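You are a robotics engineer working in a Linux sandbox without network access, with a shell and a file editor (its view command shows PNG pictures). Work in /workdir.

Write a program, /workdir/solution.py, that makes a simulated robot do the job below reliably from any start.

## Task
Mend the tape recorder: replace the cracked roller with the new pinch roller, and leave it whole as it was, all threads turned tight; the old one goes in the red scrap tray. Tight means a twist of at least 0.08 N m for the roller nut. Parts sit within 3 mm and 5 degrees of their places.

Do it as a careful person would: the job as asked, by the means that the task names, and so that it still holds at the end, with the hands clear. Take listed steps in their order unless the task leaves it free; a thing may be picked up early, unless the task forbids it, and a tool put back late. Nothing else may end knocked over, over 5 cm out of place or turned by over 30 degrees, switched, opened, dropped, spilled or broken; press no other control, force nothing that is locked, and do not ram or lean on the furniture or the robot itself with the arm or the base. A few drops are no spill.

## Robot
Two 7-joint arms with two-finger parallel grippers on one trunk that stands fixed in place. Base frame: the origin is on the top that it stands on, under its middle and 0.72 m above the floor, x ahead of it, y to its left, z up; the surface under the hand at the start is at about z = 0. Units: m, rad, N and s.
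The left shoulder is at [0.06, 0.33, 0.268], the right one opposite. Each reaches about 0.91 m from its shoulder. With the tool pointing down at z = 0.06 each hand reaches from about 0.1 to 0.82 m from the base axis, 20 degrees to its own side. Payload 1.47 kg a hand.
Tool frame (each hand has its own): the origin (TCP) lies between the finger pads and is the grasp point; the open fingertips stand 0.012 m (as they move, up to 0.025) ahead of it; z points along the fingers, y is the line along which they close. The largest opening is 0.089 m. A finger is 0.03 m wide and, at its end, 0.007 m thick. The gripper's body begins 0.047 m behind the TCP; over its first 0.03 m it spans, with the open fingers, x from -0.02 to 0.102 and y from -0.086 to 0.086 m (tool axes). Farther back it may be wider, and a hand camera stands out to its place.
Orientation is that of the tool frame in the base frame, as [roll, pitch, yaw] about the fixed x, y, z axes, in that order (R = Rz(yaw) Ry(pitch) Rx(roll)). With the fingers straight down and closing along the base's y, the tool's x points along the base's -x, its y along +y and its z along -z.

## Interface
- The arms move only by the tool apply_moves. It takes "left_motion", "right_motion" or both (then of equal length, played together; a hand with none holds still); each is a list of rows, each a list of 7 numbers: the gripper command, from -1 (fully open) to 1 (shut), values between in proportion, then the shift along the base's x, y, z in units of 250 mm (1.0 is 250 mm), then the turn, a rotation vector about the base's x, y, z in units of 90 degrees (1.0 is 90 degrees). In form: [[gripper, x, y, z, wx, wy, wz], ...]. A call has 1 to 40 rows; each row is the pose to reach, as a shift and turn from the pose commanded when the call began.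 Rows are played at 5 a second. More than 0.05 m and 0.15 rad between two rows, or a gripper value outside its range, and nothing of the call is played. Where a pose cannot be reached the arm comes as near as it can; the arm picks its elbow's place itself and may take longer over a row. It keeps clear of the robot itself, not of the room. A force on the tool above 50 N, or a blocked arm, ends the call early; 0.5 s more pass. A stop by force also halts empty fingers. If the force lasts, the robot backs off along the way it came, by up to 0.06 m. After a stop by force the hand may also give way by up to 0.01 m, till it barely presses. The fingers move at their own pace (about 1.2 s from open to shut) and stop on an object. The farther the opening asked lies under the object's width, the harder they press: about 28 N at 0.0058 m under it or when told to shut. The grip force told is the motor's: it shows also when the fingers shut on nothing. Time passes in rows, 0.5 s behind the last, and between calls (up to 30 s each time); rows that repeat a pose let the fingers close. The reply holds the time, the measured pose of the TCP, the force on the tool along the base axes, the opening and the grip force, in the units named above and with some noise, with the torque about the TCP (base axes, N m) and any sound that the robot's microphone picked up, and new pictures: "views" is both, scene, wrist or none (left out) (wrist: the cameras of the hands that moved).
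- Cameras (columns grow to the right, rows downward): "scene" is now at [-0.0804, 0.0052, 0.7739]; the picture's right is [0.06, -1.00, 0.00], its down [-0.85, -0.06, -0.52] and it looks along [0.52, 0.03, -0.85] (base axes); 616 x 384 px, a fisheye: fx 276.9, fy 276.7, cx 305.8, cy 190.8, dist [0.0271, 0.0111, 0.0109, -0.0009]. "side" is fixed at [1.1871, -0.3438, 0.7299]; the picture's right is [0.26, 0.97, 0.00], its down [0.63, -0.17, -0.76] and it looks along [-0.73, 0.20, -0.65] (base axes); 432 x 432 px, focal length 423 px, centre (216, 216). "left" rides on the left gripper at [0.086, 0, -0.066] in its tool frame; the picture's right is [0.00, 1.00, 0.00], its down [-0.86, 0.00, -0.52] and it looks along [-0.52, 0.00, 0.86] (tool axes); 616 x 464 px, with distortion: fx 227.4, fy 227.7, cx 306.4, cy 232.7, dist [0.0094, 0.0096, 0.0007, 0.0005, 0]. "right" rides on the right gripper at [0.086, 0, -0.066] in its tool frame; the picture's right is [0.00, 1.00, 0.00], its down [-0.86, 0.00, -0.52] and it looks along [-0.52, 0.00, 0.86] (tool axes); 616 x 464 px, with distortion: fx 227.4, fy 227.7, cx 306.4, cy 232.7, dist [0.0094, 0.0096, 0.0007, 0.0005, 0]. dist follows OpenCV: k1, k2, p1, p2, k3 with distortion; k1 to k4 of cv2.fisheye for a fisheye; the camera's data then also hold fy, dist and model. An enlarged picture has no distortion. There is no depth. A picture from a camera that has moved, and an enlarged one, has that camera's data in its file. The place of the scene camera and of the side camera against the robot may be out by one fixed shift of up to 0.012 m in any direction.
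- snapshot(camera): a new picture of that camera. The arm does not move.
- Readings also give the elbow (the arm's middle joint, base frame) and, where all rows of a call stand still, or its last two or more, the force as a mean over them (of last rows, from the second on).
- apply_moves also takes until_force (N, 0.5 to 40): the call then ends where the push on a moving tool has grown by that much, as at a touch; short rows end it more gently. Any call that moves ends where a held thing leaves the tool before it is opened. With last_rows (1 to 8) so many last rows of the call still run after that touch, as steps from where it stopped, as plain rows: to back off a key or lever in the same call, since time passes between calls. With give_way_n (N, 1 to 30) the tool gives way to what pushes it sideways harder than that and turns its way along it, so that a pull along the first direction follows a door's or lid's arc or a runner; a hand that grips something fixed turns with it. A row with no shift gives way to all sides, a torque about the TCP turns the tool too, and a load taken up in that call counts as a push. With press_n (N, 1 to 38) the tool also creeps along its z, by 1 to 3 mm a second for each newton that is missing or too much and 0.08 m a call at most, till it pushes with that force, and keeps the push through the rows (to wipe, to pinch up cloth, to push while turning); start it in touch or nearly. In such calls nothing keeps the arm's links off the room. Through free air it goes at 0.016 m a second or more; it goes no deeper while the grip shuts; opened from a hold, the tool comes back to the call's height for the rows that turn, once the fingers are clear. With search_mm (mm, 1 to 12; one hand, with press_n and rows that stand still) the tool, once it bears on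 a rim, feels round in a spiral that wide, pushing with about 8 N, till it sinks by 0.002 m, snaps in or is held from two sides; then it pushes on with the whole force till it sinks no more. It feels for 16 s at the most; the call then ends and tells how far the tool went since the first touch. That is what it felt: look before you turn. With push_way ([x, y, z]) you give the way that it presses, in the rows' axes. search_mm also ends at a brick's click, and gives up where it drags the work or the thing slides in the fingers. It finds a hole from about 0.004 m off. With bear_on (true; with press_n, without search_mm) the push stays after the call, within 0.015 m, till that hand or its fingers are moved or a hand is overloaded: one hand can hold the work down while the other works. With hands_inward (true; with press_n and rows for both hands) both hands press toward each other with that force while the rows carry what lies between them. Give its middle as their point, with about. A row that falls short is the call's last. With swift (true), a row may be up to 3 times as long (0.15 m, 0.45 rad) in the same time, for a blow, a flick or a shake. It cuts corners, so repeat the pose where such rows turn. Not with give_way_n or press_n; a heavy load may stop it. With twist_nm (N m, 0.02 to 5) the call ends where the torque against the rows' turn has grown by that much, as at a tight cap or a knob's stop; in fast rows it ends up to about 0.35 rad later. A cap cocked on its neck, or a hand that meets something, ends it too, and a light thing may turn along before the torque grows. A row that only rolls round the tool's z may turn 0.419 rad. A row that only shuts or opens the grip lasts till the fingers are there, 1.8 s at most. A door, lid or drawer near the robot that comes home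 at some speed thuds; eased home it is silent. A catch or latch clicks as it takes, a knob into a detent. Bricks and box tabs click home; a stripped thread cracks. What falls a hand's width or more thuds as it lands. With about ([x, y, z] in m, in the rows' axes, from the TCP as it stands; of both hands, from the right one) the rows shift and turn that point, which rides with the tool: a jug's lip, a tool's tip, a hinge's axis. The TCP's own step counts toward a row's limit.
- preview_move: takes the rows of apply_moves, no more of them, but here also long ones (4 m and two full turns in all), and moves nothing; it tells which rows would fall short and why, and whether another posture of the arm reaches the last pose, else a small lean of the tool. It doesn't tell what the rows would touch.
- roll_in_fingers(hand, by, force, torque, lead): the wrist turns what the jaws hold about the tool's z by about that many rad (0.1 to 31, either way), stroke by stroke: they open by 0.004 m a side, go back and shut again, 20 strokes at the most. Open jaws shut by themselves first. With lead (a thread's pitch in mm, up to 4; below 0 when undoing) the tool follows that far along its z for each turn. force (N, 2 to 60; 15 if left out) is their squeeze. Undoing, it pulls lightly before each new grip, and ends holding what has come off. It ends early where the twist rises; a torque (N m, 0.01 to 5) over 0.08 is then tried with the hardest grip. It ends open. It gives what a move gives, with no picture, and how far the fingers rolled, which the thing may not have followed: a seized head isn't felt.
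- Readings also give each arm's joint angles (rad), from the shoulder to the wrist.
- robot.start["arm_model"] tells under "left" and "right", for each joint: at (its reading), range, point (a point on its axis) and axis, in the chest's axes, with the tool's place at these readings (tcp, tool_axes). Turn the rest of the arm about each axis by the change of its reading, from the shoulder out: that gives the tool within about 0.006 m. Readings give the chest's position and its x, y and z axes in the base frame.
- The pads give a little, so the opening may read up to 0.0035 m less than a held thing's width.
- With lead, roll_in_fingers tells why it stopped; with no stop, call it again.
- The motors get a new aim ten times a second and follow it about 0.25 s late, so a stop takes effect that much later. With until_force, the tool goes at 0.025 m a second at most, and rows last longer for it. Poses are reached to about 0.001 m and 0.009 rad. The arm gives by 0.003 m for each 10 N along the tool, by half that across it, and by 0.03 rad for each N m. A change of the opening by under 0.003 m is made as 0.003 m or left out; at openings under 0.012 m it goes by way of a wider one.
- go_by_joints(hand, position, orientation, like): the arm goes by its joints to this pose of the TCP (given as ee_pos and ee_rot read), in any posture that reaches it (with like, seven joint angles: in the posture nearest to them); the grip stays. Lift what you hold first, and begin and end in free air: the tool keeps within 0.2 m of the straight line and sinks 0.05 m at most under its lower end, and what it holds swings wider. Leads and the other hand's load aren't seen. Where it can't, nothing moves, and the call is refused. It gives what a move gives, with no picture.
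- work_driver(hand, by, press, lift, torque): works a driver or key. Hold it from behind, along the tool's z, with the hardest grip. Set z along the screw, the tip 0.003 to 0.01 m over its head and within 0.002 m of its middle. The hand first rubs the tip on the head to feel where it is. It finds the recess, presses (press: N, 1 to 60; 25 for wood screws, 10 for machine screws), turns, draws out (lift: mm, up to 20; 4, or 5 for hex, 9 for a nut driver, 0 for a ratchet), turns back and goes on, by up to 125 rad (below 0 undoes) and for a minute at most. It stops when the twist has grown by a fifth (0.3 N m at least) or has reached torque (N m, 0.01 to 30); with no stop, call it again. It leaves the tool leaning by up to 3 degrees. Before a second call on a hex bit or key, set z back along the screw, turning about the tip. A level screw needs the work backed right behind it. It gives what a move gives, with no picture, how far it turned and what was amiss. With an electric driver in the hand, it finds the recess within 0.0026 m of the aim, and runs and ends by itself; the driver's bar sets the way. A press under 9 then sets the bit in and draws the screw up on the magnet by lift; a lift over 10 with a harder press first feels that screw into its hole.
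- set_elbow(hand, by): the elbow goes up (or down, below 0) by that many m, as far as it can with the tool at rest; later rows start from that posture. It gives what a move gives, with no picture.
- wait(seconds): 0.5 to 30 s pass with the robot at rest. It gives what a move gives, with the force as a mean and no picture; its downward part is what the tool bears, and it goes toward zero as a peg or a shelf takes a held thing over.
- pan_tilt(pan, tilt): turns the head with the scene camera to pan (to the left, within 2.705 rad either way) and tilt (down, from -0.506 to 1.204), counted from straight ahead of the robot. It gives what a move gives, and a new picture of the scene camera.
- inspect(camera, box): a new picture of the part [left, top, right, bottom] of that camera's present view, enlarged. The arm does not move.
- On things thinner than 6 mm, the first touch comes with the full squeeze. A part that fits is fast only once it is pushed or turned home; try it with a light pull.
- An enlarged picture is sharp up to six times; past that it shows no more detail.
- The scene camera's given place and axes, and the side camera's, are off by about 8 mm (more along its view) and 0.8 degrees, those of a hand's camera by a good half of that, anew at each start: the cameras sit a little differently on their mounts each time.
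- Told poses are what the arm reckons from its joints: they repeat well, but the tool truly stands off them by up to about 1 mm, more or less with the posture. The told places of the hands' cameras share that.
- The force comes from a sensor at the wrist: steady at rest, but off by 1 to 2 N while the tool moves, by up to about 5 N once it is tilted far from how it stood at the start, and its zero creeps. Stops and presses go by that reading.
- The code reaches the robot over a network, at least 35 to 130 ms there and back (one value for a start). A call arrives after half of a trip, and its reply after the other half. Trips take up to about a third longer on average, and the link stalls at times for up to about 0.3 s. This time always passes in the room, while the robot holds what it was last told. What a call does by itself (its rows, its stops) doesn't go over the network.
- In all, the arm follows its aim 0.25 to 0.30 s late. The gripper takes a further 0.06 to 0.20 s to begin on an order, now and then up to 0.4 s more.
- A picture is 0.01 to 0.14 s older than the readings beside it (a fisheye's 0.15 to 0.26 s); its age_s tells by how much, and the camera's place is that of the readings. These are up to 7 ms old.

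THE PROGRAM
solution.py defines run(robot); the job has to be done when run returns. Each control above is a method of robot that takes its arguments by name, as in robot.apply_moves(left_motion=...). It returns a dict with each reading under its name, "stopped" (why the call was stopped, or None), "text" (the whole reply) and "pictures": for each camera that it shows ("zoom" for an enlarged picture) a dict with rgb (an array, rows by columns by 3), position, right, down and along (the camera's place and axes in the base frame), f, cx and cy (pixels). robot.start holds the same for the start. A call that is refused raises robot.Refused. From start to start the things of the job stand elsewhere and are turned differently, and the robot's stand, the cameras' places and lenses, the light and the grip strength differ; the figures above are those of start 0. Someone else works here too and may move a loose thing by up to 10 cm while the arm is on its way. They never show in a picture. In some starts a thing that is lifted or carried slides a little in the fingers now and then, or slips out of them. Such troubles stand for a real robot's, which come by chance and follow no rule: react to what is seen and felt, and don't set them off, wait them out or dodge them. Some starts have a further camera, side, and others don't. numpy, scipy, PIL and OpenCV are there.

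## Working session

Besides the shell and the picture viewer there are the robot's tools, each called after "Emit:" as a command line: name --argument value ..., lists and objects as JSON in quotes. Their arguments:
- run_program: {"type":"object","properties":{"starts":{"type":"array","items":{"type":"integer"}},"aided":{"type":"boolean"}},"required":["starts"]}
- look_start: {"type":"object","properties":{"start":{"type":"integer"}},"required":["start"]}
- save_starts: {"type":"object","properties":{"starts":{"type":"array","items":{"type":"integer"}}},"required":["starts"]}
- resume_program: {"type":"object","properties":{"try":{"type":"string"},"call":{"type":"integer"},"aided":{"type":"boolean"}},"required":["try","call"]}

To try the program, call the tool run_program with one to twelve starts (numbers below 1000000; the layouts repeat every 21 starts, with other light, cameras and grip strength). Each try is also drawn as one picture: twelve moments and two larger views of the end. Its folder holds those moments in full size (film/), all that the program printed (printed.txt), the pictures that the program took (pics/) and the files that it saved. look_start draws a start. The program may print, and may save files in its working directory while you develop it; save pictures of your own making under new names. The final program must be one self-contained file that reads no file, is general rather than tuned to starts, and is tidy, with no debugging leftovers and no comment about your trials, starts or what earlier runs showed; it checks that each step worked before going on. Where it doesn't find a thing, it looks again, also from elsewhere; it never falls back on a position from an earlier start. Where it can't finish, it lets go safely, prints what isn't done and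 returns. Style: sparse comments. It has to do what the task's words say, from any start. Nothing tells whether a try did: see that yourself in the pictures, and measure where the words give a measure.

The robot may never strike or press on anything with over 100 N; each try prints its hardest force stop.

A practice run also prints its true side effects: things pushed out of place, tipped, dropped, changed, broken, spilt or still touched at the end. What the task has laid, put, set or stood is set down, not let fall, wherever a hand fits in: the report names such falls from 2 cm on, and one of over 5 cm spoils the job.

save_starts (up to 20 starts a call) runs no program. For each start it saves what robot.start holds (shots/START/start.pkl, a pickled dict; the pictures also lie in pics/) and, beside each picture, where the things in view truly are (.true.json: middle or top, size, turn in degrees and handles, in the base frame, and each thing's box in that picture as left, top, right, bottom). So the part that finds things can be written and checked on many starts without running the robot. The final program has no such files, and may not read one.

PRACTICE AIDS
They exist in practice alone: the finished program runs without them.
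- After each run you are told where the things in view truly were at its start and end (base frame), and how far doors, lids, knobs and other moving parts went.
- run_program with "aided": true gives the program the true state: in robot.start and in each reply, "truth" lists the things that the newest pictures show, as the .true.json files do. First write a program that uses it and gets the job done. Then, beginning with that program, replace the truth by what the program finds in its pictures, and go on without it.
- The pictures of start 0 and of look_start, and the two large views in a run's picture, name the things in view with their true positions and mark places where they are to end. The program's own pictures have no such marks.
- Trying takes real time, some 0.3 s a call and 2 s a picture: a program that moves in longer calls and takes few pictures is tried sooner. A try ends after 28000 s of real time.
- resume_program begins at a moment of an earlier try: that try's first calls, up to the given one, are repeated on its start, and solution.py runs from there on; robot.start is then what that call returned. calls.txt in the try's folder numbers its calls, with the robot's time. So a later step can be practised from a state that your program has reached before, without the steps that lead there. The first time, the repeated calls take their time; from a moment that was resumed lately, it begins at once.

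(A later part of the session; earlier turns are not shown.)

Emit:
run_program --starts '[3,13,0,5,8,9,12,18]' --aided true

```text
start 3: the program ran to its end; ended at 600 s after 166 calls; force stops 0; side effects: none; picture: runs/022_start3/film.png
truly, at the start (base frame, m): tape recorder middle [0.476, 0.01, 0.061], turned 168.0 degrees; pinch roller middle [0.699, 0.024, 0.014], turned 168.0 degrees; head cover middle [0.488, 0.067, 0.101], turned 168.0 degrees; red scrap tray inside top [0.245, 0.1, 0.012], turned 168.0 degrees; red scrap tray middle [0.245, 0.1, 0.019], turned 168.0 degrees; repair board middle [0.476, 0.01, 0.004], turned 168.0 degrees
truly, at the end (base frame, m): tape recorder middle [0.477, 0.01, 0.061], turned 168.0 degrees; pinch roller middle [0.454, 0.078, 0.095], turned 110.0 degrees; roller nut middle [0.454, 0.078, 0.108], turned 45.0 degrees; head cover middle [0.489, 0.067, 0.101], turned 168.0 degrees; cracked roller middle [0.248, 0.099, 0.018], turned 156.0 degrees; red scrap tray inside top [0.245, 0.1, 0.012], turned 168.0 degrees

start 13: the program ran to its end; ended at 579 s after 163 calls; force stops 0; side effects: none; picture: runs/022_start13/film.png
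truly, at the start (base frame, m): tape recorder middle [0.507, 0.002, 0.061], turned 170.0 degrees; pinch roller middle [0.729, 0.025, 0.014], turned 170.0 degrees; head cover middle [0.517, 0.059, 0.101], turned 170.0 degrees; red scrap tray inside top [0.272, 0.083, 0.012], turned 170.0 degrees; repair board middle [0.507, 0.002, 0.004], turned 170.0 degrees; red scrap tray middle [0.272, 0.083, 0.019], turned 170.0 degrees
truly, at the end (base frame, m): tape recorder middle [0.507, 0.002, 0.061], turned 170.0 degrees; pinch roller middle [0.482, 0.07, 0.095], turned -141.0 degrees; roller nut middle [0.482, 0.07, 0.108], turned -149.0 degrees; head cover middle [0.517, 0.059, 0.101], turned 170.0 degrees; cracked roller middle [0.274, 0.084, 0.018], turned -170.0 degrees; red scrap tray inside top [0.272, 0.083, 0.012], turned 170.0 degrees

start 0: the program ran to its end; ended at 562 s after 165 calls; force stops 0; side effects: none; picture: runs/022_start0/film.png
truly, at the start (base frame, m): tape recorder middle [0.513, -0.146, 0.061], turned 140.0 degrees; pinch roller middle [0.716, -0.238, 0.014], turned 140.0 degrees; head cover middle [0.55, -0.102, 0.101], turned 140.0 degrees; red scrap tray inside top [0.35, 0.042, 0.012], turned 140.0 degrees; recorder leaflet middle [0.391, -0.496, 0.107], turned 134.0 degrees; red scrap tray middle [0.35, 0.042, 0.019], turned 140.0 degrees; repair board middle [0.513, -0.146, 0.004], turned 140.0 degrees
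truly, at the end (base frame, m): tape recorder middle [0.513, -0.146, 0.061], turned 140.0 degrees; pinch roller middle [0.524, -0.076, 0.095], turned -169.0 degrees; roller nut middle [0.525, -0.076, 0.108], turned -25.0 degrees; head cover middle [0.55, -0.102, 0.101], turned 140.0 degrees; cracked roller middle [0.353, 0.044, 0.018], turned 161.0 degrees; red scrap tray inside top [0.351, 0.042, 0.012], turned 140.0 degrees; recorder leaflet middle [0.391, -0.496, 0.107], turned 134.0 degrees

start 5: the program ran to its end; ended at 577 s after 163 calls; force stops 0; side effects: none; picture: runs/022_start5/film.png
truly, at the start (base frame, m): tape recorder middle [0.432, -0.169, 0.061], turned 151.0 degrees; pinch roller middle [0.649, -0.223, 0.014], turned 151.0 degrees; head cover middle [0.46, -0.119, 0.101], turned 151.0 degrees; red scrap tray inside top [0.238, -0.014, 0.012], turned 151.0 degrees; red scrap tray middle [0.238, -0.014, 0.019], turned 151.0 degrees; repair board middle [0.432, -0.169, 0.004], turned 151.0 degrees; recorder leaflet middle [0.27, -0.559, 0.107], turned 142.0 degrees
truly, at the end (base frame, m): tape recorder middle [0.432, -0.169, 0.061], turned 151.0 degrees; pinch roller middle [0.431, -0.097, 0.095], turned -156.0 degrees; roller nut middle [0.431, -0.097, 0.108], turned 157.0 degrees; head cover middle [0.46, -0.119, 0.101], turned 151.0 degrees; cracked roller middle [0.241, -0.013, 0.018], turned 166.0 degrees; red scrap tray inside top [0.238, -0.014, 0.012], turned 151.0 degrees; recorder leaflet middle [0.27, -0.559, 0.107], turned 142.0 degrees
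truly, parts that move: white carton front bottom flap turns from 90 (shut) to 0 (open) degrees: 0 at the start, 0 to 0 on the way, 0 at the end; white carton back bottom flap turns from 90 (shut) to 0 (open) degrees: 0 at the start, 0 to 0 on the way, 0 at the end

start 8: the program ran to its end; ended at 581 s after 165 calls; force stops 0; side effects: none; picture: runs/022_start8/film.png
truly, at the start (base frame, m): tape recorder middle [0.413, -0.157, 0.061], turned 141.0 degrees; pinch roller middle [0.618, -0.245, 0.014], turned 141.0 degrees; head cover middle [0.449, -0.112, 0.101], turned 141.0 degrees; red scrap tray inside top [0.247, 0.028, 0.012], turned 141.0 degrees; recorder leaflet middle [0.304, -0.49, 0.107], turned 118.0 degrees; red scrap tray middle [0.247, 0.028, 0.019], turned 141.0 degrees; repair board middle [0.413, -0.157, 0.004], turned 141.0 degrees
truly, at the end (base frame, m): tape recorder middle [0.413, -0.157, 0.061], turned 141.0 degrees; pinch roller middle [0.423, -0.086, 0.095], turned -168.0 degrees; roller nut middle [0.424, -0.086, 0.108], turned 165.0 degrees; head cover middle [0.449, -0.111, 0.101], turned 141.0 degrees; cracked roller middle [0.247, 0.033, 0.018], turned 163.0 degrees; red scrap tray inside top [0.247, 0.029, 0.012], turned 141.0 degrees; recorder leaflet middle [0.304, -0.49, 0.107], turned 118.0 degrees

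start 9: the program ran to its end; ended at 585 s after 171 calls; force stops 0; side effects: none; picture: runs/022_start9/film.png
truly, at the start (base frame, m): tape recorder middle [0.506, 0.083, 0.061], turned 156.0 degrees; pinch roller middle [0.728, 0.052, 0.014], turned 156.0 degrees; head cover middle [0.53, 0.136, 0.101], turned 156.0 degrees; red scrap tray inside top [0.298, 0.218, 0.012], turned 156.0 degrees; red scrap tray middle [0.298, 0.218, 0.019], turned 156.0 degrees; repair board middle [0.506, 0.083, 0.004], turned 156.0 degrees
truly, at the end (base frame, m): tape recorder middle [0.507, 0.084, 0.061], turned 156.0 degrees; pinch roller middle [0.498, 0.154, 0.095], turned -151.0 degrees; roller nut middle [0.499, 0.155, 0.108], turned 144.0 degrees; head cover middle [0.53, 0.137, 0.101], turned 157.0 degrees; cracked roller middle [0.299, 0.217, 0.018], turned 149.0 degrees; red scrap tray inside top [0.298, 0.218, 0.012], turned 156.0 degrees; red scrap tray middle [0.298, 0.218, 0.019], turned 156.0 degrees

start 12: the program ran to its end; ended at 591 s after 171 calls; force stops 0; side effects: none; picture: runs/022_start12/film.png
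truly, at the start (base frame, m): tape recorder middle [0.553, -0.116, 0.061], turned 130.0 degrees; pinch roller middle [0.738, -0.241, 0.014], turned 130.0 degrees; head cover middle [0.597, -0.078, 0.101], turned 130.0 degrees; red scrap tray inside top [0.424, 0.097, 0.012], turned 130.0 degrees; red scrap tray middle [0.424, 0.097, 0.019], turned 130.0 degrees; repair board middle [0.553, -0.116, 0.004], turned 130.0 degrees; recorder leaflet middle [0.355, -0.505, 0.107], turned 120.0 degrees
truly, at the end (base frame, m): tape recorder middle [0.553, -0.115, 0.061], turned 130.0 degrees; pinch roller middle [0.577, -0.048, 0.095], turned 178.0 degrees; roller nut middle [0.577, -0.048, 0.108], turned 3.0 degrees; head cover middle [0.597, -0.078, 0.101], turned 130.0 degrees; cracked roller middle [0.428, 0.097, 0.018], turned 141.0 degrees; red scrap tray inside top [0.425, 0.097, 0.012], turned 130.0 degrees; recorder leaflet middle [0.355, -0.505, 0.107], turned 120.0 degrees
truly, parts that move: white carton left wall turns from 90 (shut) to 0 (open) degrees: 2 at the start, 2 to 2 on the way, 2 at the end; white carton left bottom flap turns from 90 (shut) to 0 (open) degrees: 0 at the start, 0 to 0 on the way, 0 at the end; white carton back wall turns from 90 (shut) to 0 (open) degrees: 178 at the start, 178 to 178 on the way, 178 at the end; white carton back bottom flap turns from 90 (shut) to 0 (open) degrees: 0 at the start, 0 to 0 on the way, 0 at the end; white carton front bottom flap turns from 90 (shut) to 0 (open) degrees: 0 at the start, 0 to 0 on the way, 0 at the end

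start 18: the program ran to its end; ended at 613 s after 179 calls; force stops 0; side effects: none; picture: runs/022_start18/film.png
truly, at the start (base frame, m): tape recorder middle [0.408, -0.148, 0.061], turned 140.0 degrees; pinch roller middle [0.611, -0.242, 0.014], turned 140.0 degrees; head cover middle [0.446, -0.104, 0.101], turned 140.0 degrees; red scrap tray inside top [0.248, 0.041, 0.012], turned 140.0 degrees; red scrap tray middle [0.248, 0.041, 0.019], turned 140.0 degrees; repair board middle [0.408, -0.148, 0.004], turned 140.0 degrees; recorder leaflet middle [0.295, -0.461, 0.107], turned 119.0 degrees
truly, at the end (base frame, m): tape recorder middle [0.409, -0.148, 0.061], turned 140.0 degrees; pinch roller middle [0.421, -0.078, 0.095], turned -171.0 degrees; roller nut middle [0.422, -0.078, 0.108], turned 166.0 degrees; head cover middle [0.446, -0.104, 0.101], turned 140.0 degrees; cracked roller middle [0.251, 0.042, 0.018], turned 159.0 degrees; red scrap tray inside top [0.248, 0.041, 0.012], turned 140.0 degrees; recorder leaflet middle [0.295, -0.461, 0.107], turned 119.0 degrees
```

```bash
cd /workdir; ls; ls runs | tail -30; cat dev/mk.sh; wc -l dev/*.py
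```

```text
dev
pics
runs
shots
solution.py
start0
003_start1
004_start1
005_start1
006_start1
007_start1
008_start1
009_start1
010_start1
011_start1
012_start1
013_start1
014_start10
015_start3
016_start3
017_start3
018_start1
019_start1
020_start1
021_start0
021_start11
021_start13
021_start3
022_start0
022_start12
022_start13
022_start18
022_start3
022_start5
022_start8
022_start9
#!/bin/sh
cd /workdir
if [ "$1" = final ]; then cat dev/a_vision.py dev/b_arm.py dev/c_job.py > solution.py; else cat dev/a_vision.py dev/b_arm.py dev/c_job.py dev/z_debug.py > solution.py; fi
python3 -c "import ast;ast.parse(open('/workdir/solution.py').read())" && wc -l solution.py
  391 dev/a_vision.py
  320 dev/a_vision_old.py
  117 dev/b_arm.py
   83 dev/ba.py
  575 dev/c_job.py
   20 dev/geo.py
   72 dev/lib.py
    9 dev/m.py
   17 dev/off.py
   13 dev/p1.py
   36 dev/t1.py
   40 dev/t2.py
   23 dev/t3.py
   20 dev/t4.py
   74 dev/z_debug.py
 1810 total
```

```bash
cd /workdir; cat dev/a_vision.py
```

```text
"""Replace the pinch roller of a tape recorder with one hand and its camera.

Things are found by matching their edges to the pictures. The recorder's frame has its origin on
the table under its middle, x toward the tray and y toward the reels. A part's frame has its origin
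in the middle of its underside.
"""
from functools import cached_property
from itertools import product

import cv2
import numpy as np
from scipy.spatial.transform import Rotation

UP = np.array([0.0, 0.0, 1.0])
DEG = np.pi / 180


class Setback(Exception):
    """A step did not work and may be tried again."""


# ---------------------------------------------------------------- geometry

def spin(vector):
    return Rotation.from_rotvec(np.array(vector, float)).as_matrix()


def spin_of(matrix):
    return Rotation.from_matrix(matrix).as_rotvec()


def wrap(angle):
    return (angle + np.pi) % (2 * np.pi) - np.pi


def swing(a, b):
    """The least rotation vector that turns direction a into b."""
    axis = np.cross(a, b)
    return axis * np.arctan2(np.linalg.norm(axis), a @ b) / (np.linalg.norm(axis) + 1e-12)


class Pose:
    def __init__(self, p=(0, 0, 0), R=np.eye(3)):
        self.p, self.R = np.array(p, float), R

    def __matmul__(self, other):
        return Pose(self.at(other.p), self.R @ other.R)

    def inv(self):
        return Pose(-self.p @ self.R, self.R.T)

    def at(self, points):
        return np.asarray(points) @ self.R.T + self.p

    def local(self, points):
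        return (np.asarray(points) - self.p) @ self.R

    def moved(self, shift, turn=(0, 0, 0)):
        return Pose(self.p + shift, spin(turn) @ self.R)

    def raised(self, height):
        return Pose(self.p + height * UP, self.R)

    @property
    def yaw(self):
        return np.arctan2(self.R[1, 0], self.R[0, 0])

    @property
    def tilt(self):
        return np.arccos(min(1.0, abs(self.R[2, 2])))


def flat(x, y, z=0.0, yaw=0.0):
    return Pose((x, y, z), spin(yaw * UP))


def box(x, y, half_x, half_y, bottom, top):
    return np.array([[x - half_x, y - half_y, bottom], [x + half_x, y + half_y, top]])


def ring(x, y, z, radius, count, facing=0):
    """Edge samples, a row each: point, direction, and the normal of a side that must face us."""
    angle = (np.arange(count) + 0.5) * 2 * np.pi / count
    out = np.column_stack([np.cos(angle), np.sin(angle), 0 * angle])
    return np.hstack([[x, y, z] + radius * out, np.cross(UP, out), facing * out])


def rectangle(x, y, z, half_x, half_y, count_x, count_y, facing=0):
    rows = []
    for sign in (-1, 1):
        rows += [[x + t * half_x, y + sign * half_y, z, 1, 0, 0, 0, sign * facing, 0]
                 for t in np.linspace(-0.85, 0.85, count_x)]
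        rows += [[x + sign * half_x, y + t * half_y, z, 0, 1, 0, sign * facing, 0, 0]
                 for t in np.linspace(-0.8, 0.8, count_y)]
    return np.array(rows)


def placed(edges, pose):
    return np.hstack([pose.at(edges[:, :3]), edges[:, 3:6] @ pose.R.T, edges[:, 6:] @ pose.R.T])


def filled(corners, spacing):
    axes = [np.linspace(low, high, int((high - low) / spacing) + 2) for low, high in corners.T]
    return np.array(list(product(*axes)))


def distance_to_box(points, corners):
    """Below zero inside."""
    beyond = np.maximum(corners[0] - points, points - corners[1])
    return np.linalg.norm(np.maximum(beyond, 0), axis=-1) + np.minimum(beyond.max(-1), 0)


def apart(a, b):
    """The level distance between two poses."""
    return np.linalg.norm((a.p - b.p)[:2])


# ---------------------------------------------------------------- the things

class Part:
    """rim and core are the outer and inner edges of its top, foot those of its underside.

    tint tells it from a look-alike: points on it, and the range of their (red - blue) / (red + blue).
    """

    def __init__(self, name, size, rim, core=None, foot=None, tint=None):
        self.name, (self.length, self.width, self.height) = name, size
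        self.rim, self.core, self.tint = rim, rim if core is None else core, tint
        self.face = rim if core is None else np.vstack([rim, core])
        self.edges = self.face if foot is None else np.vstack([self.face, foot])
        self.round = self.length == self.width
        self.box = box(0, 0, self.length / 2, self.width / 2, 0, self.height)


def roller(name, warmth):
    return Part(name, (0.028, 0.028, 0.012), rim=ring(0, 0, 0.012, 0.014, 60),
                core=np.vstack([ring(0, 0, 0.012, 0.0065, 44), ring(0, 0, 0.012, 0.0028, 20)]),
                foot=ring(0, 0, 0, 0.014, 60, facing=1),
                tint=(ring(0, 0, 0.012, 0.0105, 30)[:, :3], *warmth))


OLD_ROLLER = roller("cracked roller", warmth=(0.2, 1))
NEW_ROLLER = roller("new roller", warmth=(-1, 0.2))
NUT = Part("roller nut", (0.022, 0.022, 0.012), rim=ring(0, 0, 0.012, 0.01062, 64),
           core=ring(0, 0, 0.012, 0.00282, 28), foot=ring(0, 0, 0, 0.0108, 40, facing=1))
COVER = Part("head cover", (0.131, 0.053, 0.036), rim=rectangle(0, 0, 0.036, 0.0655, 0.0264, 30, 20),
             core=np.vstack([rectangle(0, y, 0.0366, 0.0553, 0.0008, 8, 3) for y in (-0.006, 0, 0.006)]),
             foot=rectangle(0, 0, 0, 0.0655, 0.0264, 12, 12, facing=1))
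TRAY = Part("scrap tray", (0.11, 0.09, 0.022), rim=rectangle(0, 0, 0.022, 0.053, 0.043, 24, 20),
            tint=(rectangle(0, 0, 0.014, 0.049, 0.039, 10, 10)[:, :3], 0.25, 1))
TRAY_FLOOR = 0.004
TRAY_SOLIDS = ([box(0, 0, 0.055, 0.045, 0, TRAY_FLOOR)]
               + [box(x, 0, 0.003, 0.045, 0, 0.022) for x in (-0.052, 0.052)]
               + [box(0, y, 0.055, 0.003, 0, 0.022) for y in (-0.042, 0.042)])

BOARD_TOP, DECK_TOP, REEL_TOP = 0.008, 0.083, 0.094
THREAD_START, SPINDLE_TOP = 0.107, 0.114
COVER_SEAT = flat(0, -0.058, DECK_TOP)
ROLLER_SEAT = flat(0.036, -0.062, 0.089)
NUT_SEAT = flat(0.036, -0.062, 0.102)

DECK_EDGES = np.vstack([rectangle(0, 0, 0.0845, 0.138, 0.1178, 30, 30)]
                       + [ring(x, 0.05, REEL_TOP, 0.0634, 60) for x in (-0.0697, 0.0697)]
                       + [ring(x, -0.088, 0.092, 0.0118, 20) for x in (-0.1118, 0.1118)])
KEY_EDGES = np.vstack([rectangle(x, -0.106, 0.0877, 0.0115, 0.0088, 4, 4)
                       for x in (-0.039, -0.013, 0.013, 0.039)])
PLATE_EDGES = rectangle(0, -0.058, 0.0847, 0.063, 0.0239, 50, 24)
BOARD_EDGES = rectangle(0, 0, BOARD_TOP, 0.33, 0.13, 30, 14)

CASE = box(0, 0, 0.145, 0.125, 0, DECK_TOP)
FITTINGS = [box(0, 0, 0.33, 0.13, 0, BOARD_TOP),
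            box(0, -0.106, 0.051, 0.009, 0.08, 0.088),        # keys
            box(-0.038, -0.05, 0.018, 0.008, 0.08, 0.098),    # heads
            box(0.036, -0.043, 0.003, 0.003, 0.08, 0.1025)]   # capstan
for side in (-1, 1):
    FITTINGS += [box(side * 0.112, -0.088, 0.012, 0.012, 0.08, 0.092),
                 box(side * 0.07, 0.05, 0.005, 0.005, 0.08, 0.114),
                 box(side * 0.07, 0.05, 0.062, 0.04, 0.08, REEL_TOP),
                 box(side * 0.07, 0.05, 0.04, 0.062, 0.08, REEL_TOP)]


# ---------------------------------------------------------------- the hand's shape

FULL_GAP = 0.0888


def fingertip(gap):
    """How far the fingertips stand ahead of the TCP."""
    return np.interp(gap, [0, 0.022, 0.028, 0.04, 0.053, 0.07, 0.089],
                     [0.0243, 0.0254, 0.0252, 0.0242, 0.0226, 0.0189, 0.0124])


def finger_boxes(gap):
    tip, boxes = fingertip(gap), []
    for sign in (-1, 1):
        boxes += [box(0, sign * (gap / 2 + 0.004), 0.015, 0.004, -0.02, tip),
                  box(0, sign * (gap / 2 + 0.009), 0.016, 0.009, -0.04, tip - 0.018),
                  box(0, sign * (gap / 2 + 0.025), 0.008, 0.022, -0.075, tip - 0.045)]
    return boxes


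PALM = box(0, 0, 0.038, 0.055, -0.11, -0.047)
HAND_BOXES = [PALM, box(0.07, 0, 0.038, 0.014, -0.09, -0.055), box(-0.045, 0, 0.015, 0.025, -0.11, -0.075)]


def hand_points(gap):
    return np.vstack([filled(b, 0.007) for b in finger_boxes(gap)] + [filled(b, 0.014) for b in HAND_BOXES])


def open_gap(part):
    return part.width + (0.013 if part.round else 0.018)


def grasp(part, turn, lean):
    """The tool's pose in a part's frame. A leaning hand holds with its fingers' lower corners."""
    R = spin(turn * UP) @ spin((0, lean, 0)) @ np.diag([1.0, -1.0, -1.0])
    corner = np.clip(lean / (15 * DEG), -1, 1) * 0.01
    height = (0.0025 if part.round else 0.016) + (0.015 - abs(corner)) * np.sin(abs(lean))
    return Pose(height * UP - R @ (corner, 0, fingertip(part.width)), R)


# ---------------------------------------------------------------- seeing

def camera_pose(picture):
    return Pose(picture["position"], np.column_stack([picture["right"], picture["down"], picture["along"]]))


class View:
    """A picture. mount corrects the camera's told pose; blinds are (pose, box) that hide things."""

    def __init__(self, picture, mount=Pose(), blinds=(), told=None):
        self.lens, self.mount, self.blinds = picture, mount, list(blinds)
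        self.rgb = picture["rgb"].astype(np.float32)
        self.told = told or camera_pose(picture)

    @property
    def camera(self):
        return self.told @ self.mount

    def project(self, points):
        lens, q = self.lens, self.camera.local(points)
        depth = np.maximum(q[..., 2], 0.005)
        x, y = q[..., 0] / depth, q[..., 1] / depth
        r2, k = x * x + y * y + 1e-12, lens.get("dist")
        if lens.get("model") == "fisheye":
            angle = np.arctan(np.sqrt(r2))
            scale = angle * np.polyval([*k[::-1], 1], angle ** 2) / np.sqrt(r2)
            x, y = x * scale, y * scale
        elif k is not None:
            scale = np.polyval([k[4], k[1], k[0], 1], np.minimum(r2, 4))
            x, y = (x * scale + 2 * k[2] * x * y + k[3] * (r2 + 2 * x * x),
                    y * scale + 2 * k[3] * x * y + k[2] * (r2 + 2 * y * y))
        return np.stack([lens["cx"] + lens["f"] * x, lens["cy"] + lens.get("fy", lens["f"]) * y], -1)

    def pixel_at(self, point):
        return max(self.camera.local(point)[2], 0.02) / self.lens["f"]

    def in_frame(self, points):
        uv = self.project(points)
        inside = ((uv > 4) & (uv < np.array(self.rgb.shape[1::-1]) - 5)).all(-1)
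        return inside & (self.camera.local(points)[..., 2] > 0.02)

    def shows(self, points):
        seen = self.in_frame(points)
        for pose, corners in self.blinds:
            eye = pose.local(self.camera.p)
            ray = pose.local(points) - eye + 1e-12
            a, b = (corners[0] - eye) / ray, (corners[1] - eye) / ray
            enter, leave = np.minimum(a, b).max(-1), np.maximum(a, b).min(-1)
            seen &= ~((enter < leave) & (leave > 0) & (enter < 0.99))
        return seen

    def sample(self, image, uv):
        uv = np.clip(uv, -9, 9999).astype(np.float32)
        return cv2.remap(image, uv[..., 0], uv[..., 1], cv2.INTER_CUBIC, borderMode=cv2.BORDER_REPLICATE)

    def warmth(self, points):
        red, _, blue = np.median(self.sample(self.rgb, self.project(points)[None])[0], axis=0)
        return (red - blue) / (red + blue + 20)

    @cached_property
    def slopes(self):
        """The colour gradients and the level of their noise."""
        gx, gy = gradients(self.rgb, 1.0)
        return gx, gy, max(1.5, 2.5 * np.percentile(np.linalg.norm(gx, axis=2), 35))

    def edges_near(self, edges, reach):
        """For edge samples in the base frame: which show, which are found, where, and their normals."""
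        points = edges[:, :3]
        to_eye = self.camera.p - points
        facing = (edges[:, 6:] * to_eye).sum(1) / np.linalg.norm(to_eye, axis=1)
        shown = self.shows(points) & ((facing > 0.08) | ~edges[:, 6:].any(1))
        uv = self.project(points)
        along = self.project(points + 1e-4 * edges[:, 3:6]) - uv
        along /= np.linalg.norm(along, axis=1, keepdims=True) + 1e-12
        normal = along[:, ::-1] * [1, -1]
        offsets = np.arange(-reach - 0.5, reach + 0.6, 0.5)
        gx, gy, noise = self.slopes
        gx, gy = (self.sample(g, uv[:, None] + offsets[:, None] * normal[:, None]) for g in (gx, gy))
        cross, slant = (np.linalg.norm(gx * d[:, :1, None] + gy * d[:, 1:, None], axis=2)
                        for d in (normal, along))
        before, here, after = cross[:, :-2], cross[:, 1:-1], cross[:, 2:]
        peak = (here >= before) & (here > after) & (here > noise) & (here > 2.2 * slant[:, 1:-1])
        merit = peak * here / (here + 4 * noise) * np.exp(-0.5 * (offsets[1:-1] / reach) ** 2)
        best = np.arange(len(uv)), merit.argmax(1)
        bend = np.minimum(before[best] - 2 * here[best] + after[best], -1e-6)
        offset = offsets[1:-1][best[1]] + np.clip(0.25 * (before[best] - after[best]) / bend, -0.5, 0.5)
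        return shown, shown & (merit[best] > 0), uv + offset[:, None] * normal, normal

    def agreement(self, edges):
        """The share of the edge samples that are in sight, and the share of those that are found."""
        shown, found, uv, _ = self.edges_near(edges, 2.5)
        close = np.linalg.norm(uv - self.project(edges[:, :3]), axis=1) < 1.5
        return shown.mean(), (found & close).sum() / max(shown.sum(), 1)

    def edge_directions(self, centre, cells, cell):
        """The level plane round centre seen from above: its edges' doubled angles as unit vectors."""
        steps = np.arange(-cells, cells + 1) * cell
        x, y = np.meshgrid(steps, steps)
        points = centre + np.stack([x, y, 0 * x], -1)
        smooth = cv2.GaussianBlur(self.rgb, (0, 0), max(0.3, 0.45 * cell / self.pixel_at(centre)))
        gx, gy = gradients(self.sample(smooth, self.project(points)), 0.6)
        xx, yy, xy = (gx * gx).sum(2), (gy * gy).sum(2), (gx * gy).sum(2)
        weight = self.shows(points) / (xx + yy + 40)
        return np.dstack([(yy - xx) * weight, -2 * xy * weight]).astype(np.float32)


def gradients(image, blur):
    smooth = cv2.GaussianBlur(image, (0, 0), blur)
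    return cv2.Sobel(smooth, -1, 1, 0, scale=0.125), cv2.Sobel(smooth, -1, 0, 1, scale=0.125)


def sweep(view, edges, centre, radius, cell, yaws=(0.0,), count=1):
    """The best (score, pose) for a level thing within radius of centre."""
    centre = np.array(centre, float)
    span, size = int(radius / cell) + 1, int(np.hypot(edges[:, 0], edges[:, 1]).max() / cell) + 2
    scores = np.zeros((len(yaws), 2 * span + 1, 2 * span + 1), np.float32)
    layer = np.round(edges[:, 2] / (2 * cell))
    for level in np.unique(layer):
        group = edges[layer == level]
        field = view.edge_directions(centre + group[:, 2].mean() * UP, span + size, cell)
        for score, yaw in zip(scores, yaws):
            turned = placed(group, flat(0, 0, 0, yaw))
            column, row = np.round(turned[:, :2].T / cell).astype(int) + size
            angle = 2 * np.arctan2(turned[:, 4], turned[:, 3])
            stencil = np.zeros((2 * size + 1, 2 * size + 1, 2), np.float32)
            np.add.at(stencil, (row, column), np.column_stack([np.cos(angle), np.sin(angle)]))
            score += cv2.matchTemplate(field, stencil, cv2.TM_CCORR) / len(edges)
    found, near = [], min(size // 2, 12)
    for _ in range(count):
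        k, row, column = np.unravel_index(scores.argmax(), scores.shape)
        place = centre + cell * np.array([column - span, row - span, 0])
        found.append((scores[k, row, column], flat(*place, yaws[k])))
        scores[:, max(0, row - near):row + near + 1, max(0, column - near):column + near + 1] = -1
    return found


def fit(views, edges, pose, play, reach, mount_play=(0,) * 6):
    """Fit a pose to the pictures' edges, which lie up to reach (m) off.

    play tells how far each of its shifts and turns may be out. With mount_play the views' mount
    is fitted too.
    """
    play = np.array([*play, *mount_play], float)
    free, mount = np.flatnonzero(play), views[0].mount

    def apply(x):
        step = np.zeros(12)
        step[free] = x * play[free]
        if any(mount_play):
            for view in views:
                view.mount = mount @ Pose(step[6:9], spin(step[9:]))
        return pose.moved(step[:3], step[3:6])

    def misfit(x):
        points = apply(x).at(edges[:, :3])
        return np.concatenate([((view.project(points[found]) - uv[found]) * normal[found]).sum(1)
                               for view, (_, found, uv, normal) in zip(views, marks)])

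    x, unit = np.zeros(len(free)), np.eye(len(free))
    widest = max(2.5, reach / views[0].pixel_at(pose.at(edges[:, :3].mean(0))))
    for pixels in [*np.geomspace(widest, 2.5, 5), 2.5]:
        world = placed(edges, apply(x))
        marks = [view.edges_near(world, pixels) for view in views]
        for _ in range(3):
            r = misfit(x)
            slope = np.column_stack([(misfit(x + 1e-3 * e) - r) / 1e-3 for e in unit])
            spread = pixels / 4
            weight = 1 / (spread ** 2 + r ** 2) * min(1, 60 * len(views) / (len(r) + 1))
            x = x - np.linalg.solve(slope.T * weight @ slope + unit, slope.T * weight @ r + x)
    return apply(x)
```

```bash
cd /workdir; cat dev/b_arm.py; cat dev/z_debug.py
```

```text
# ---------------------------------------------------------------- the arm

MAX_WRIST = 130 * DEG


def pointing_down(position, yaw, tilt=(0, 0, 0)):
    """A tool pose with the fingers down and the hand's camera out toward yaw, then tilted."""
    return Pose(position, spin(tilt) @ spin(yaw * UP) @ np.diag([1.0, -1.0, -1.0]))


def tilt_and_yaw(tool):
    tilt = swing(-UP, tool.R[:, 2])
    return tilt, Pose(R=spin(-tilt) @ tool.R).yaw


class Arm:
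    def __init__(self, robot, side):
        self.robot, self.side = robot, side
        self.shoulder = np.add(robot.start["chest position"], robot.start["arm_model"][side]["point"][0])
        self.heard = ""
        self.note(robot.start)
        self.aim, self.opening = self.tool, self.gap

    def note(self, reply):
        side, self.stopped = self.side, reply["stopped"] or ""
        self.tool = Pose(reply[f"{side}_ee_pos"], Rotation.from_euler("xyz", reply[f"{side}_ee_rot"]).as_matrix())
        self.gap = reply[f"{side}_finger_gap"]
        self.force = np.array(reply.get(f"{side}_mean force") or reply[f"{side}_wrist_force"])
        self.twist = reply[f"{side}_moment"][2]
        self.heard += str(reply.get("heard") or "")
        self.elbow_height = reply[f"{side}_elbow"][2]
        self.wrist = reply[f"{side}_joint angles"][6] * np.sign(self.shoulder[1])
        return reply

    def bearing(self, point):
        return np.arctan2(*(point - self.shoulder)[1::-1])

    def wrist_for(self, pose):
        """About where the last joint will stand at a pose, counted from the middle of its range."""
        turn = tilt_and_yaw(pose)[1] - tilt_and_yaw(self.tool)[1]
        return wrap(self.wrist + turn - self.bearing(pose.p) + self.bearing(self.tool.p))

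    def with_wrist(self, pose, wrist):
        """The pose turned about its z so that the last joint stands there."""
        return Pose(pose.p, pose.R @ spin((self.wrist_for(pose) - wrist) * UP))

    def eased(self, pose, limit=MAX_WRIST):
        return self.with_wrist(pose, np.clip(self.wrist_for(pose), -limit, limit))

    def reaches(self, pose):
        flange = pose.local(self.shoulder) + (0, 0, 0.2467)
        stretch = np.hypot(np.hypot(*flange[:2]) - 0.076, flange[2])
        return stretch < 0.63 and pose.R[2, 2] < -0.6 and abs(self.wrist_for(pose)) <= MAX_WRIST

    def line(self, start, goal, step=0.04):
        (tilt, yaw), (end_tilt, _) = tilt_and_yaw(start), tilt_and_yaw(goal)
        turn = wrap(self.bearing(goal.p) - self.bearing(start.p)) + self.wrist_for(goal) - self.wrist_for(start)
        count = int(max(np.linalg.norm(goal.p - start.p) / step,
                        (abs(turn) + np.linalg.norm(end_tilt - tilt)) / 0.14)) + 1
        return [pointing_down(start.p + t * (goal.p - start.p), yaw + t * turn, tilt + t * (end_tilt - tilt))
                for t in np.arange(1, count + 1) / count]

    def play(self, poses, **options):
        """Pass through the poses. Tells whether the last was reached."""
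        command = float(np.clip(1 - 2 * self.opening / FULL_GAP, -1, 1))
        size = 40 if options else 20
        for first in range(0, len(poses), size):
            batch = poses[first:first + size]
            rows = [[command, *((pose.p - self.aim.p) / 0.25).tolist(),
                     *(spin_of(pose.R @ self.aim.R.T) / (np.pi / 2)).tolist()] for pose in batch]
            reply = self.note(self.robot.apply_moves(**{f"{self.side}_motion": rows}, **options))
            if self.stopped or "out of reach" in reply["text"]:
                self.aim = self.tool
                return False
            self.aim = batch[-1]
        return True

    def move(self, *goals, step=0.04):
        """Go through free air in straight lines. Tells whether it got there."""
        poses = []
        for goal in goals:
            poses += self.line(poses[-1] if poses else self.aim, goal, step)
        if not self.play(poses + poses[-1:]):
            return False
        # Rows count from the commanded pose, which is only known through the readings.
        off, turn = self.tool.p - self.aim.p, spin_of(self.tool.R @ self.aim.R.T)
        share = 0.4 if np.linalg.norm(off) < 0.0012 and np.linalg.norm(turn) < 0.012 else 1.0
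        self.aim = self.aim.moved(share * off, share * turn)
        return True

    def feel(self, goal, force, step=0.002):
        """Go toward goal until the push has grown by force. Tells whether it was stopped."""
        arrived = self.play(self.line(self.aim, goal, step), until_force=force)
        if not arrived and not self.stopped:
            raise Setback("the hand fell short of its way")
        return not arrived

    def seek_hole(self):
        """Feel round in a small spiral until the load sinks, and follow it down."""
        self.play([self.aim] * 3, press_n=6, search_mm=3)
        self.aim = self.tool

    def set_fingers(self, opening):
        self.opening = opening
        self.play([self.aim] * 3)

    def roll(self, **options):
        """Turn what lies between the fingers. Gives the reason for a stop."""
        self.note(self.robot.roll_in_fingers(hand=self.side, **options))
        self.aim, self.opening = self.tool, self.gap
        return self.stopped

    def park(self):
        rest = np.array([0.36, np.sign(self.shoulder[1]) * 0.38, 0.4])
        self.move(self.eased(self.aim.raised(max(0, 0.3 - self.aim.p[2]))), self.eased(pointing_down(rest, self.bearing(rest))))


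# ---- dev only
import time as _time, traceback as _tb
np.set_printoptions(precision=1, suppress=True, linewidth=200)
_run = run
class _Log:
    def __init__(s, r): s._r = r; s.start = r.start; s.Refused = r.Refused; s.n = 0; s.truth = None
    def __getattr__(s, name):
        def call(**k):
            r = getattr(s._r, name)(**k); s.n += 1
            side = k.get('hand') or ('left' if 'left_motion' in k else 'right' if 'right_motion' in k else None)
            if r.get('truth'): s.truth = r['truth']['things'] if isinstance(r['truth'], dict) else r['truth']
            if side:
                extra = [l.replace('hand out of reach, approached as far as the arm can', 'SHORT')[:160] for l in r['text'].split('\n') if not (l.startswith(('left_', 'right_', 'time_s', 'chest', 'head pan')) or 'joints allow' in l or 'changed by as much' in l)]
                rows = k.get(side + '_motion')
                opts = {a: b for a, b in k.items() if not a.endswith('motion') and a != 'hand'}
                p = np.array(r[side + '_ee_pos'])
                if _J and _J[0].recorder: p = _J[0].recorder.local(p)
                print(f"   #{s.n} t={r['time_s']} {name[:4]} {len(rows) if rows else ''} {opts or ''} p={p*1000} F={r[side+'_wrist_force']} Mz={r[side+'_moment'][2]} gap={r[side+'_finger_gap']} j7={r[side+'_joint angles'][6]} el={r[side+'_elbow'][2]:.2f}", extra or '')
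            return r
        return call
_J = []
def _truth(j, part):
    nm = {'new roller': 'pinch roller', 'scrap tray': 'red scrap tray'}.get(part.name, part.name)
    return [f"T{j.recorder.local(t['centre']) * 1000} {t.get('tilt')}" for t in (j.robot.truth or []) if t['name'] == nm and 'centre' in t]
_confirm = Bench.confirm
def confirm(self, part, guess):
    got = []
    _a = View.agreement
    def ag(v, e):
        r = _a(v, e); got.append(int(100 * r[1]) if len(got) % 4 else f'{r[0]:.2f}'); len(got) % 4 == 1 and got.append(int(100 * r[1])); return r
    _w = View.warmth
    def wa(v, e):
        r = _w(v, e); got.append(round(float(r), 2)); return r
    View.agreement, View.warmth = ag, wa
    pose = _confirm(self, part, guess)
    View.agreement, View.warmth = _a, _w
    L = self.recorder.local
    extra = ''
    if pose and part is self.held:
        g = self.arm.tool.inv() @ pose; extra = f"grip {g.p*1000} {swing(-UP, g.R[:, 2])/DEG}"
    print(f"  #{self.robot.n} confirm {part.name} guess {L(guess.p)*1000} ->", pose and f"{L(pose.p)*1000} tilt {pose.tilt/DEG:.1f} yaw {wrap(pose.yaw-self.recorder.yaw)/DEG:.1f}", got, extra, _truth(self, part) or '')
    return pose
Bench.confirm = confirm
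_track = Bench.track
def track(self, view, edges, play):
    pose = _track(self, view, edges, play)
    print(f"  #{self.robot.n} track", pose and f"{pose.p*1000} {pose.yaw/DEG:.2f} {np.round(view.agreement(placed(edges, pose)), 2).tolist()}")
    return pose
Bench.track = track
_sweep = sweep
def sweep(view, edges, centre, radius, *a):
    r = _sweep(view, edges, centre, radius, *a)
    if radius > 0.05: print('    sweep', [(round(float(s), 2), (_J[0].recorder.local(p.p) if _J[0].recorder else p.p).round(3).tolist()) for s, p in r])
    return r
_survey = Bench.survey
def survey(self):
    _survey(self); print('  survey', self.arm.side, self.recorder.p * 1000, round(self.recorder.yaw / DEG, 2), 'mount', self.mount.p * 1000, spin_of(self.mount.R) / DEG * 10)
Bench.survey = survey
_roomiest = Bench.roomiest
def roomiest(self, tools, part, extra=None):
    t = _time.process_time(); i = _roomiest(self, tools, part, extra); T = tools[i]
    print(f"  plan {part.name} p={self.recorder.local(T.p)*1000} yaw_r={wrap(tilt_and_yaw(T)[1]-self.recorder.yaw)/DEG:.0f} wrist={self.arm.wrist_for(T)/DEG:.0f} tilt={T.tilt/DEG:.0f} crowd={self.crowding(T.at(hand_points(open_gap(part))), part):.2f} extra={extra and round(float(extra[i]),2)} cpu={_time.process_time()-t:.1f}")
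    return i
Bench.roomiest = roomiest
_init = Bench.__init__
def init(self, robot): _init(self, robot); _J[:] = [self]
Bench.__init__ = init
def run(robot):
    _J.clear(); t = _time.time()
    try: _run(_Log(robot))
    except Exception: _tb.print_exc(file=__import__('sys').stdout)
    print('real', round(_time.time() - t)); print(' ' * 4000)
```

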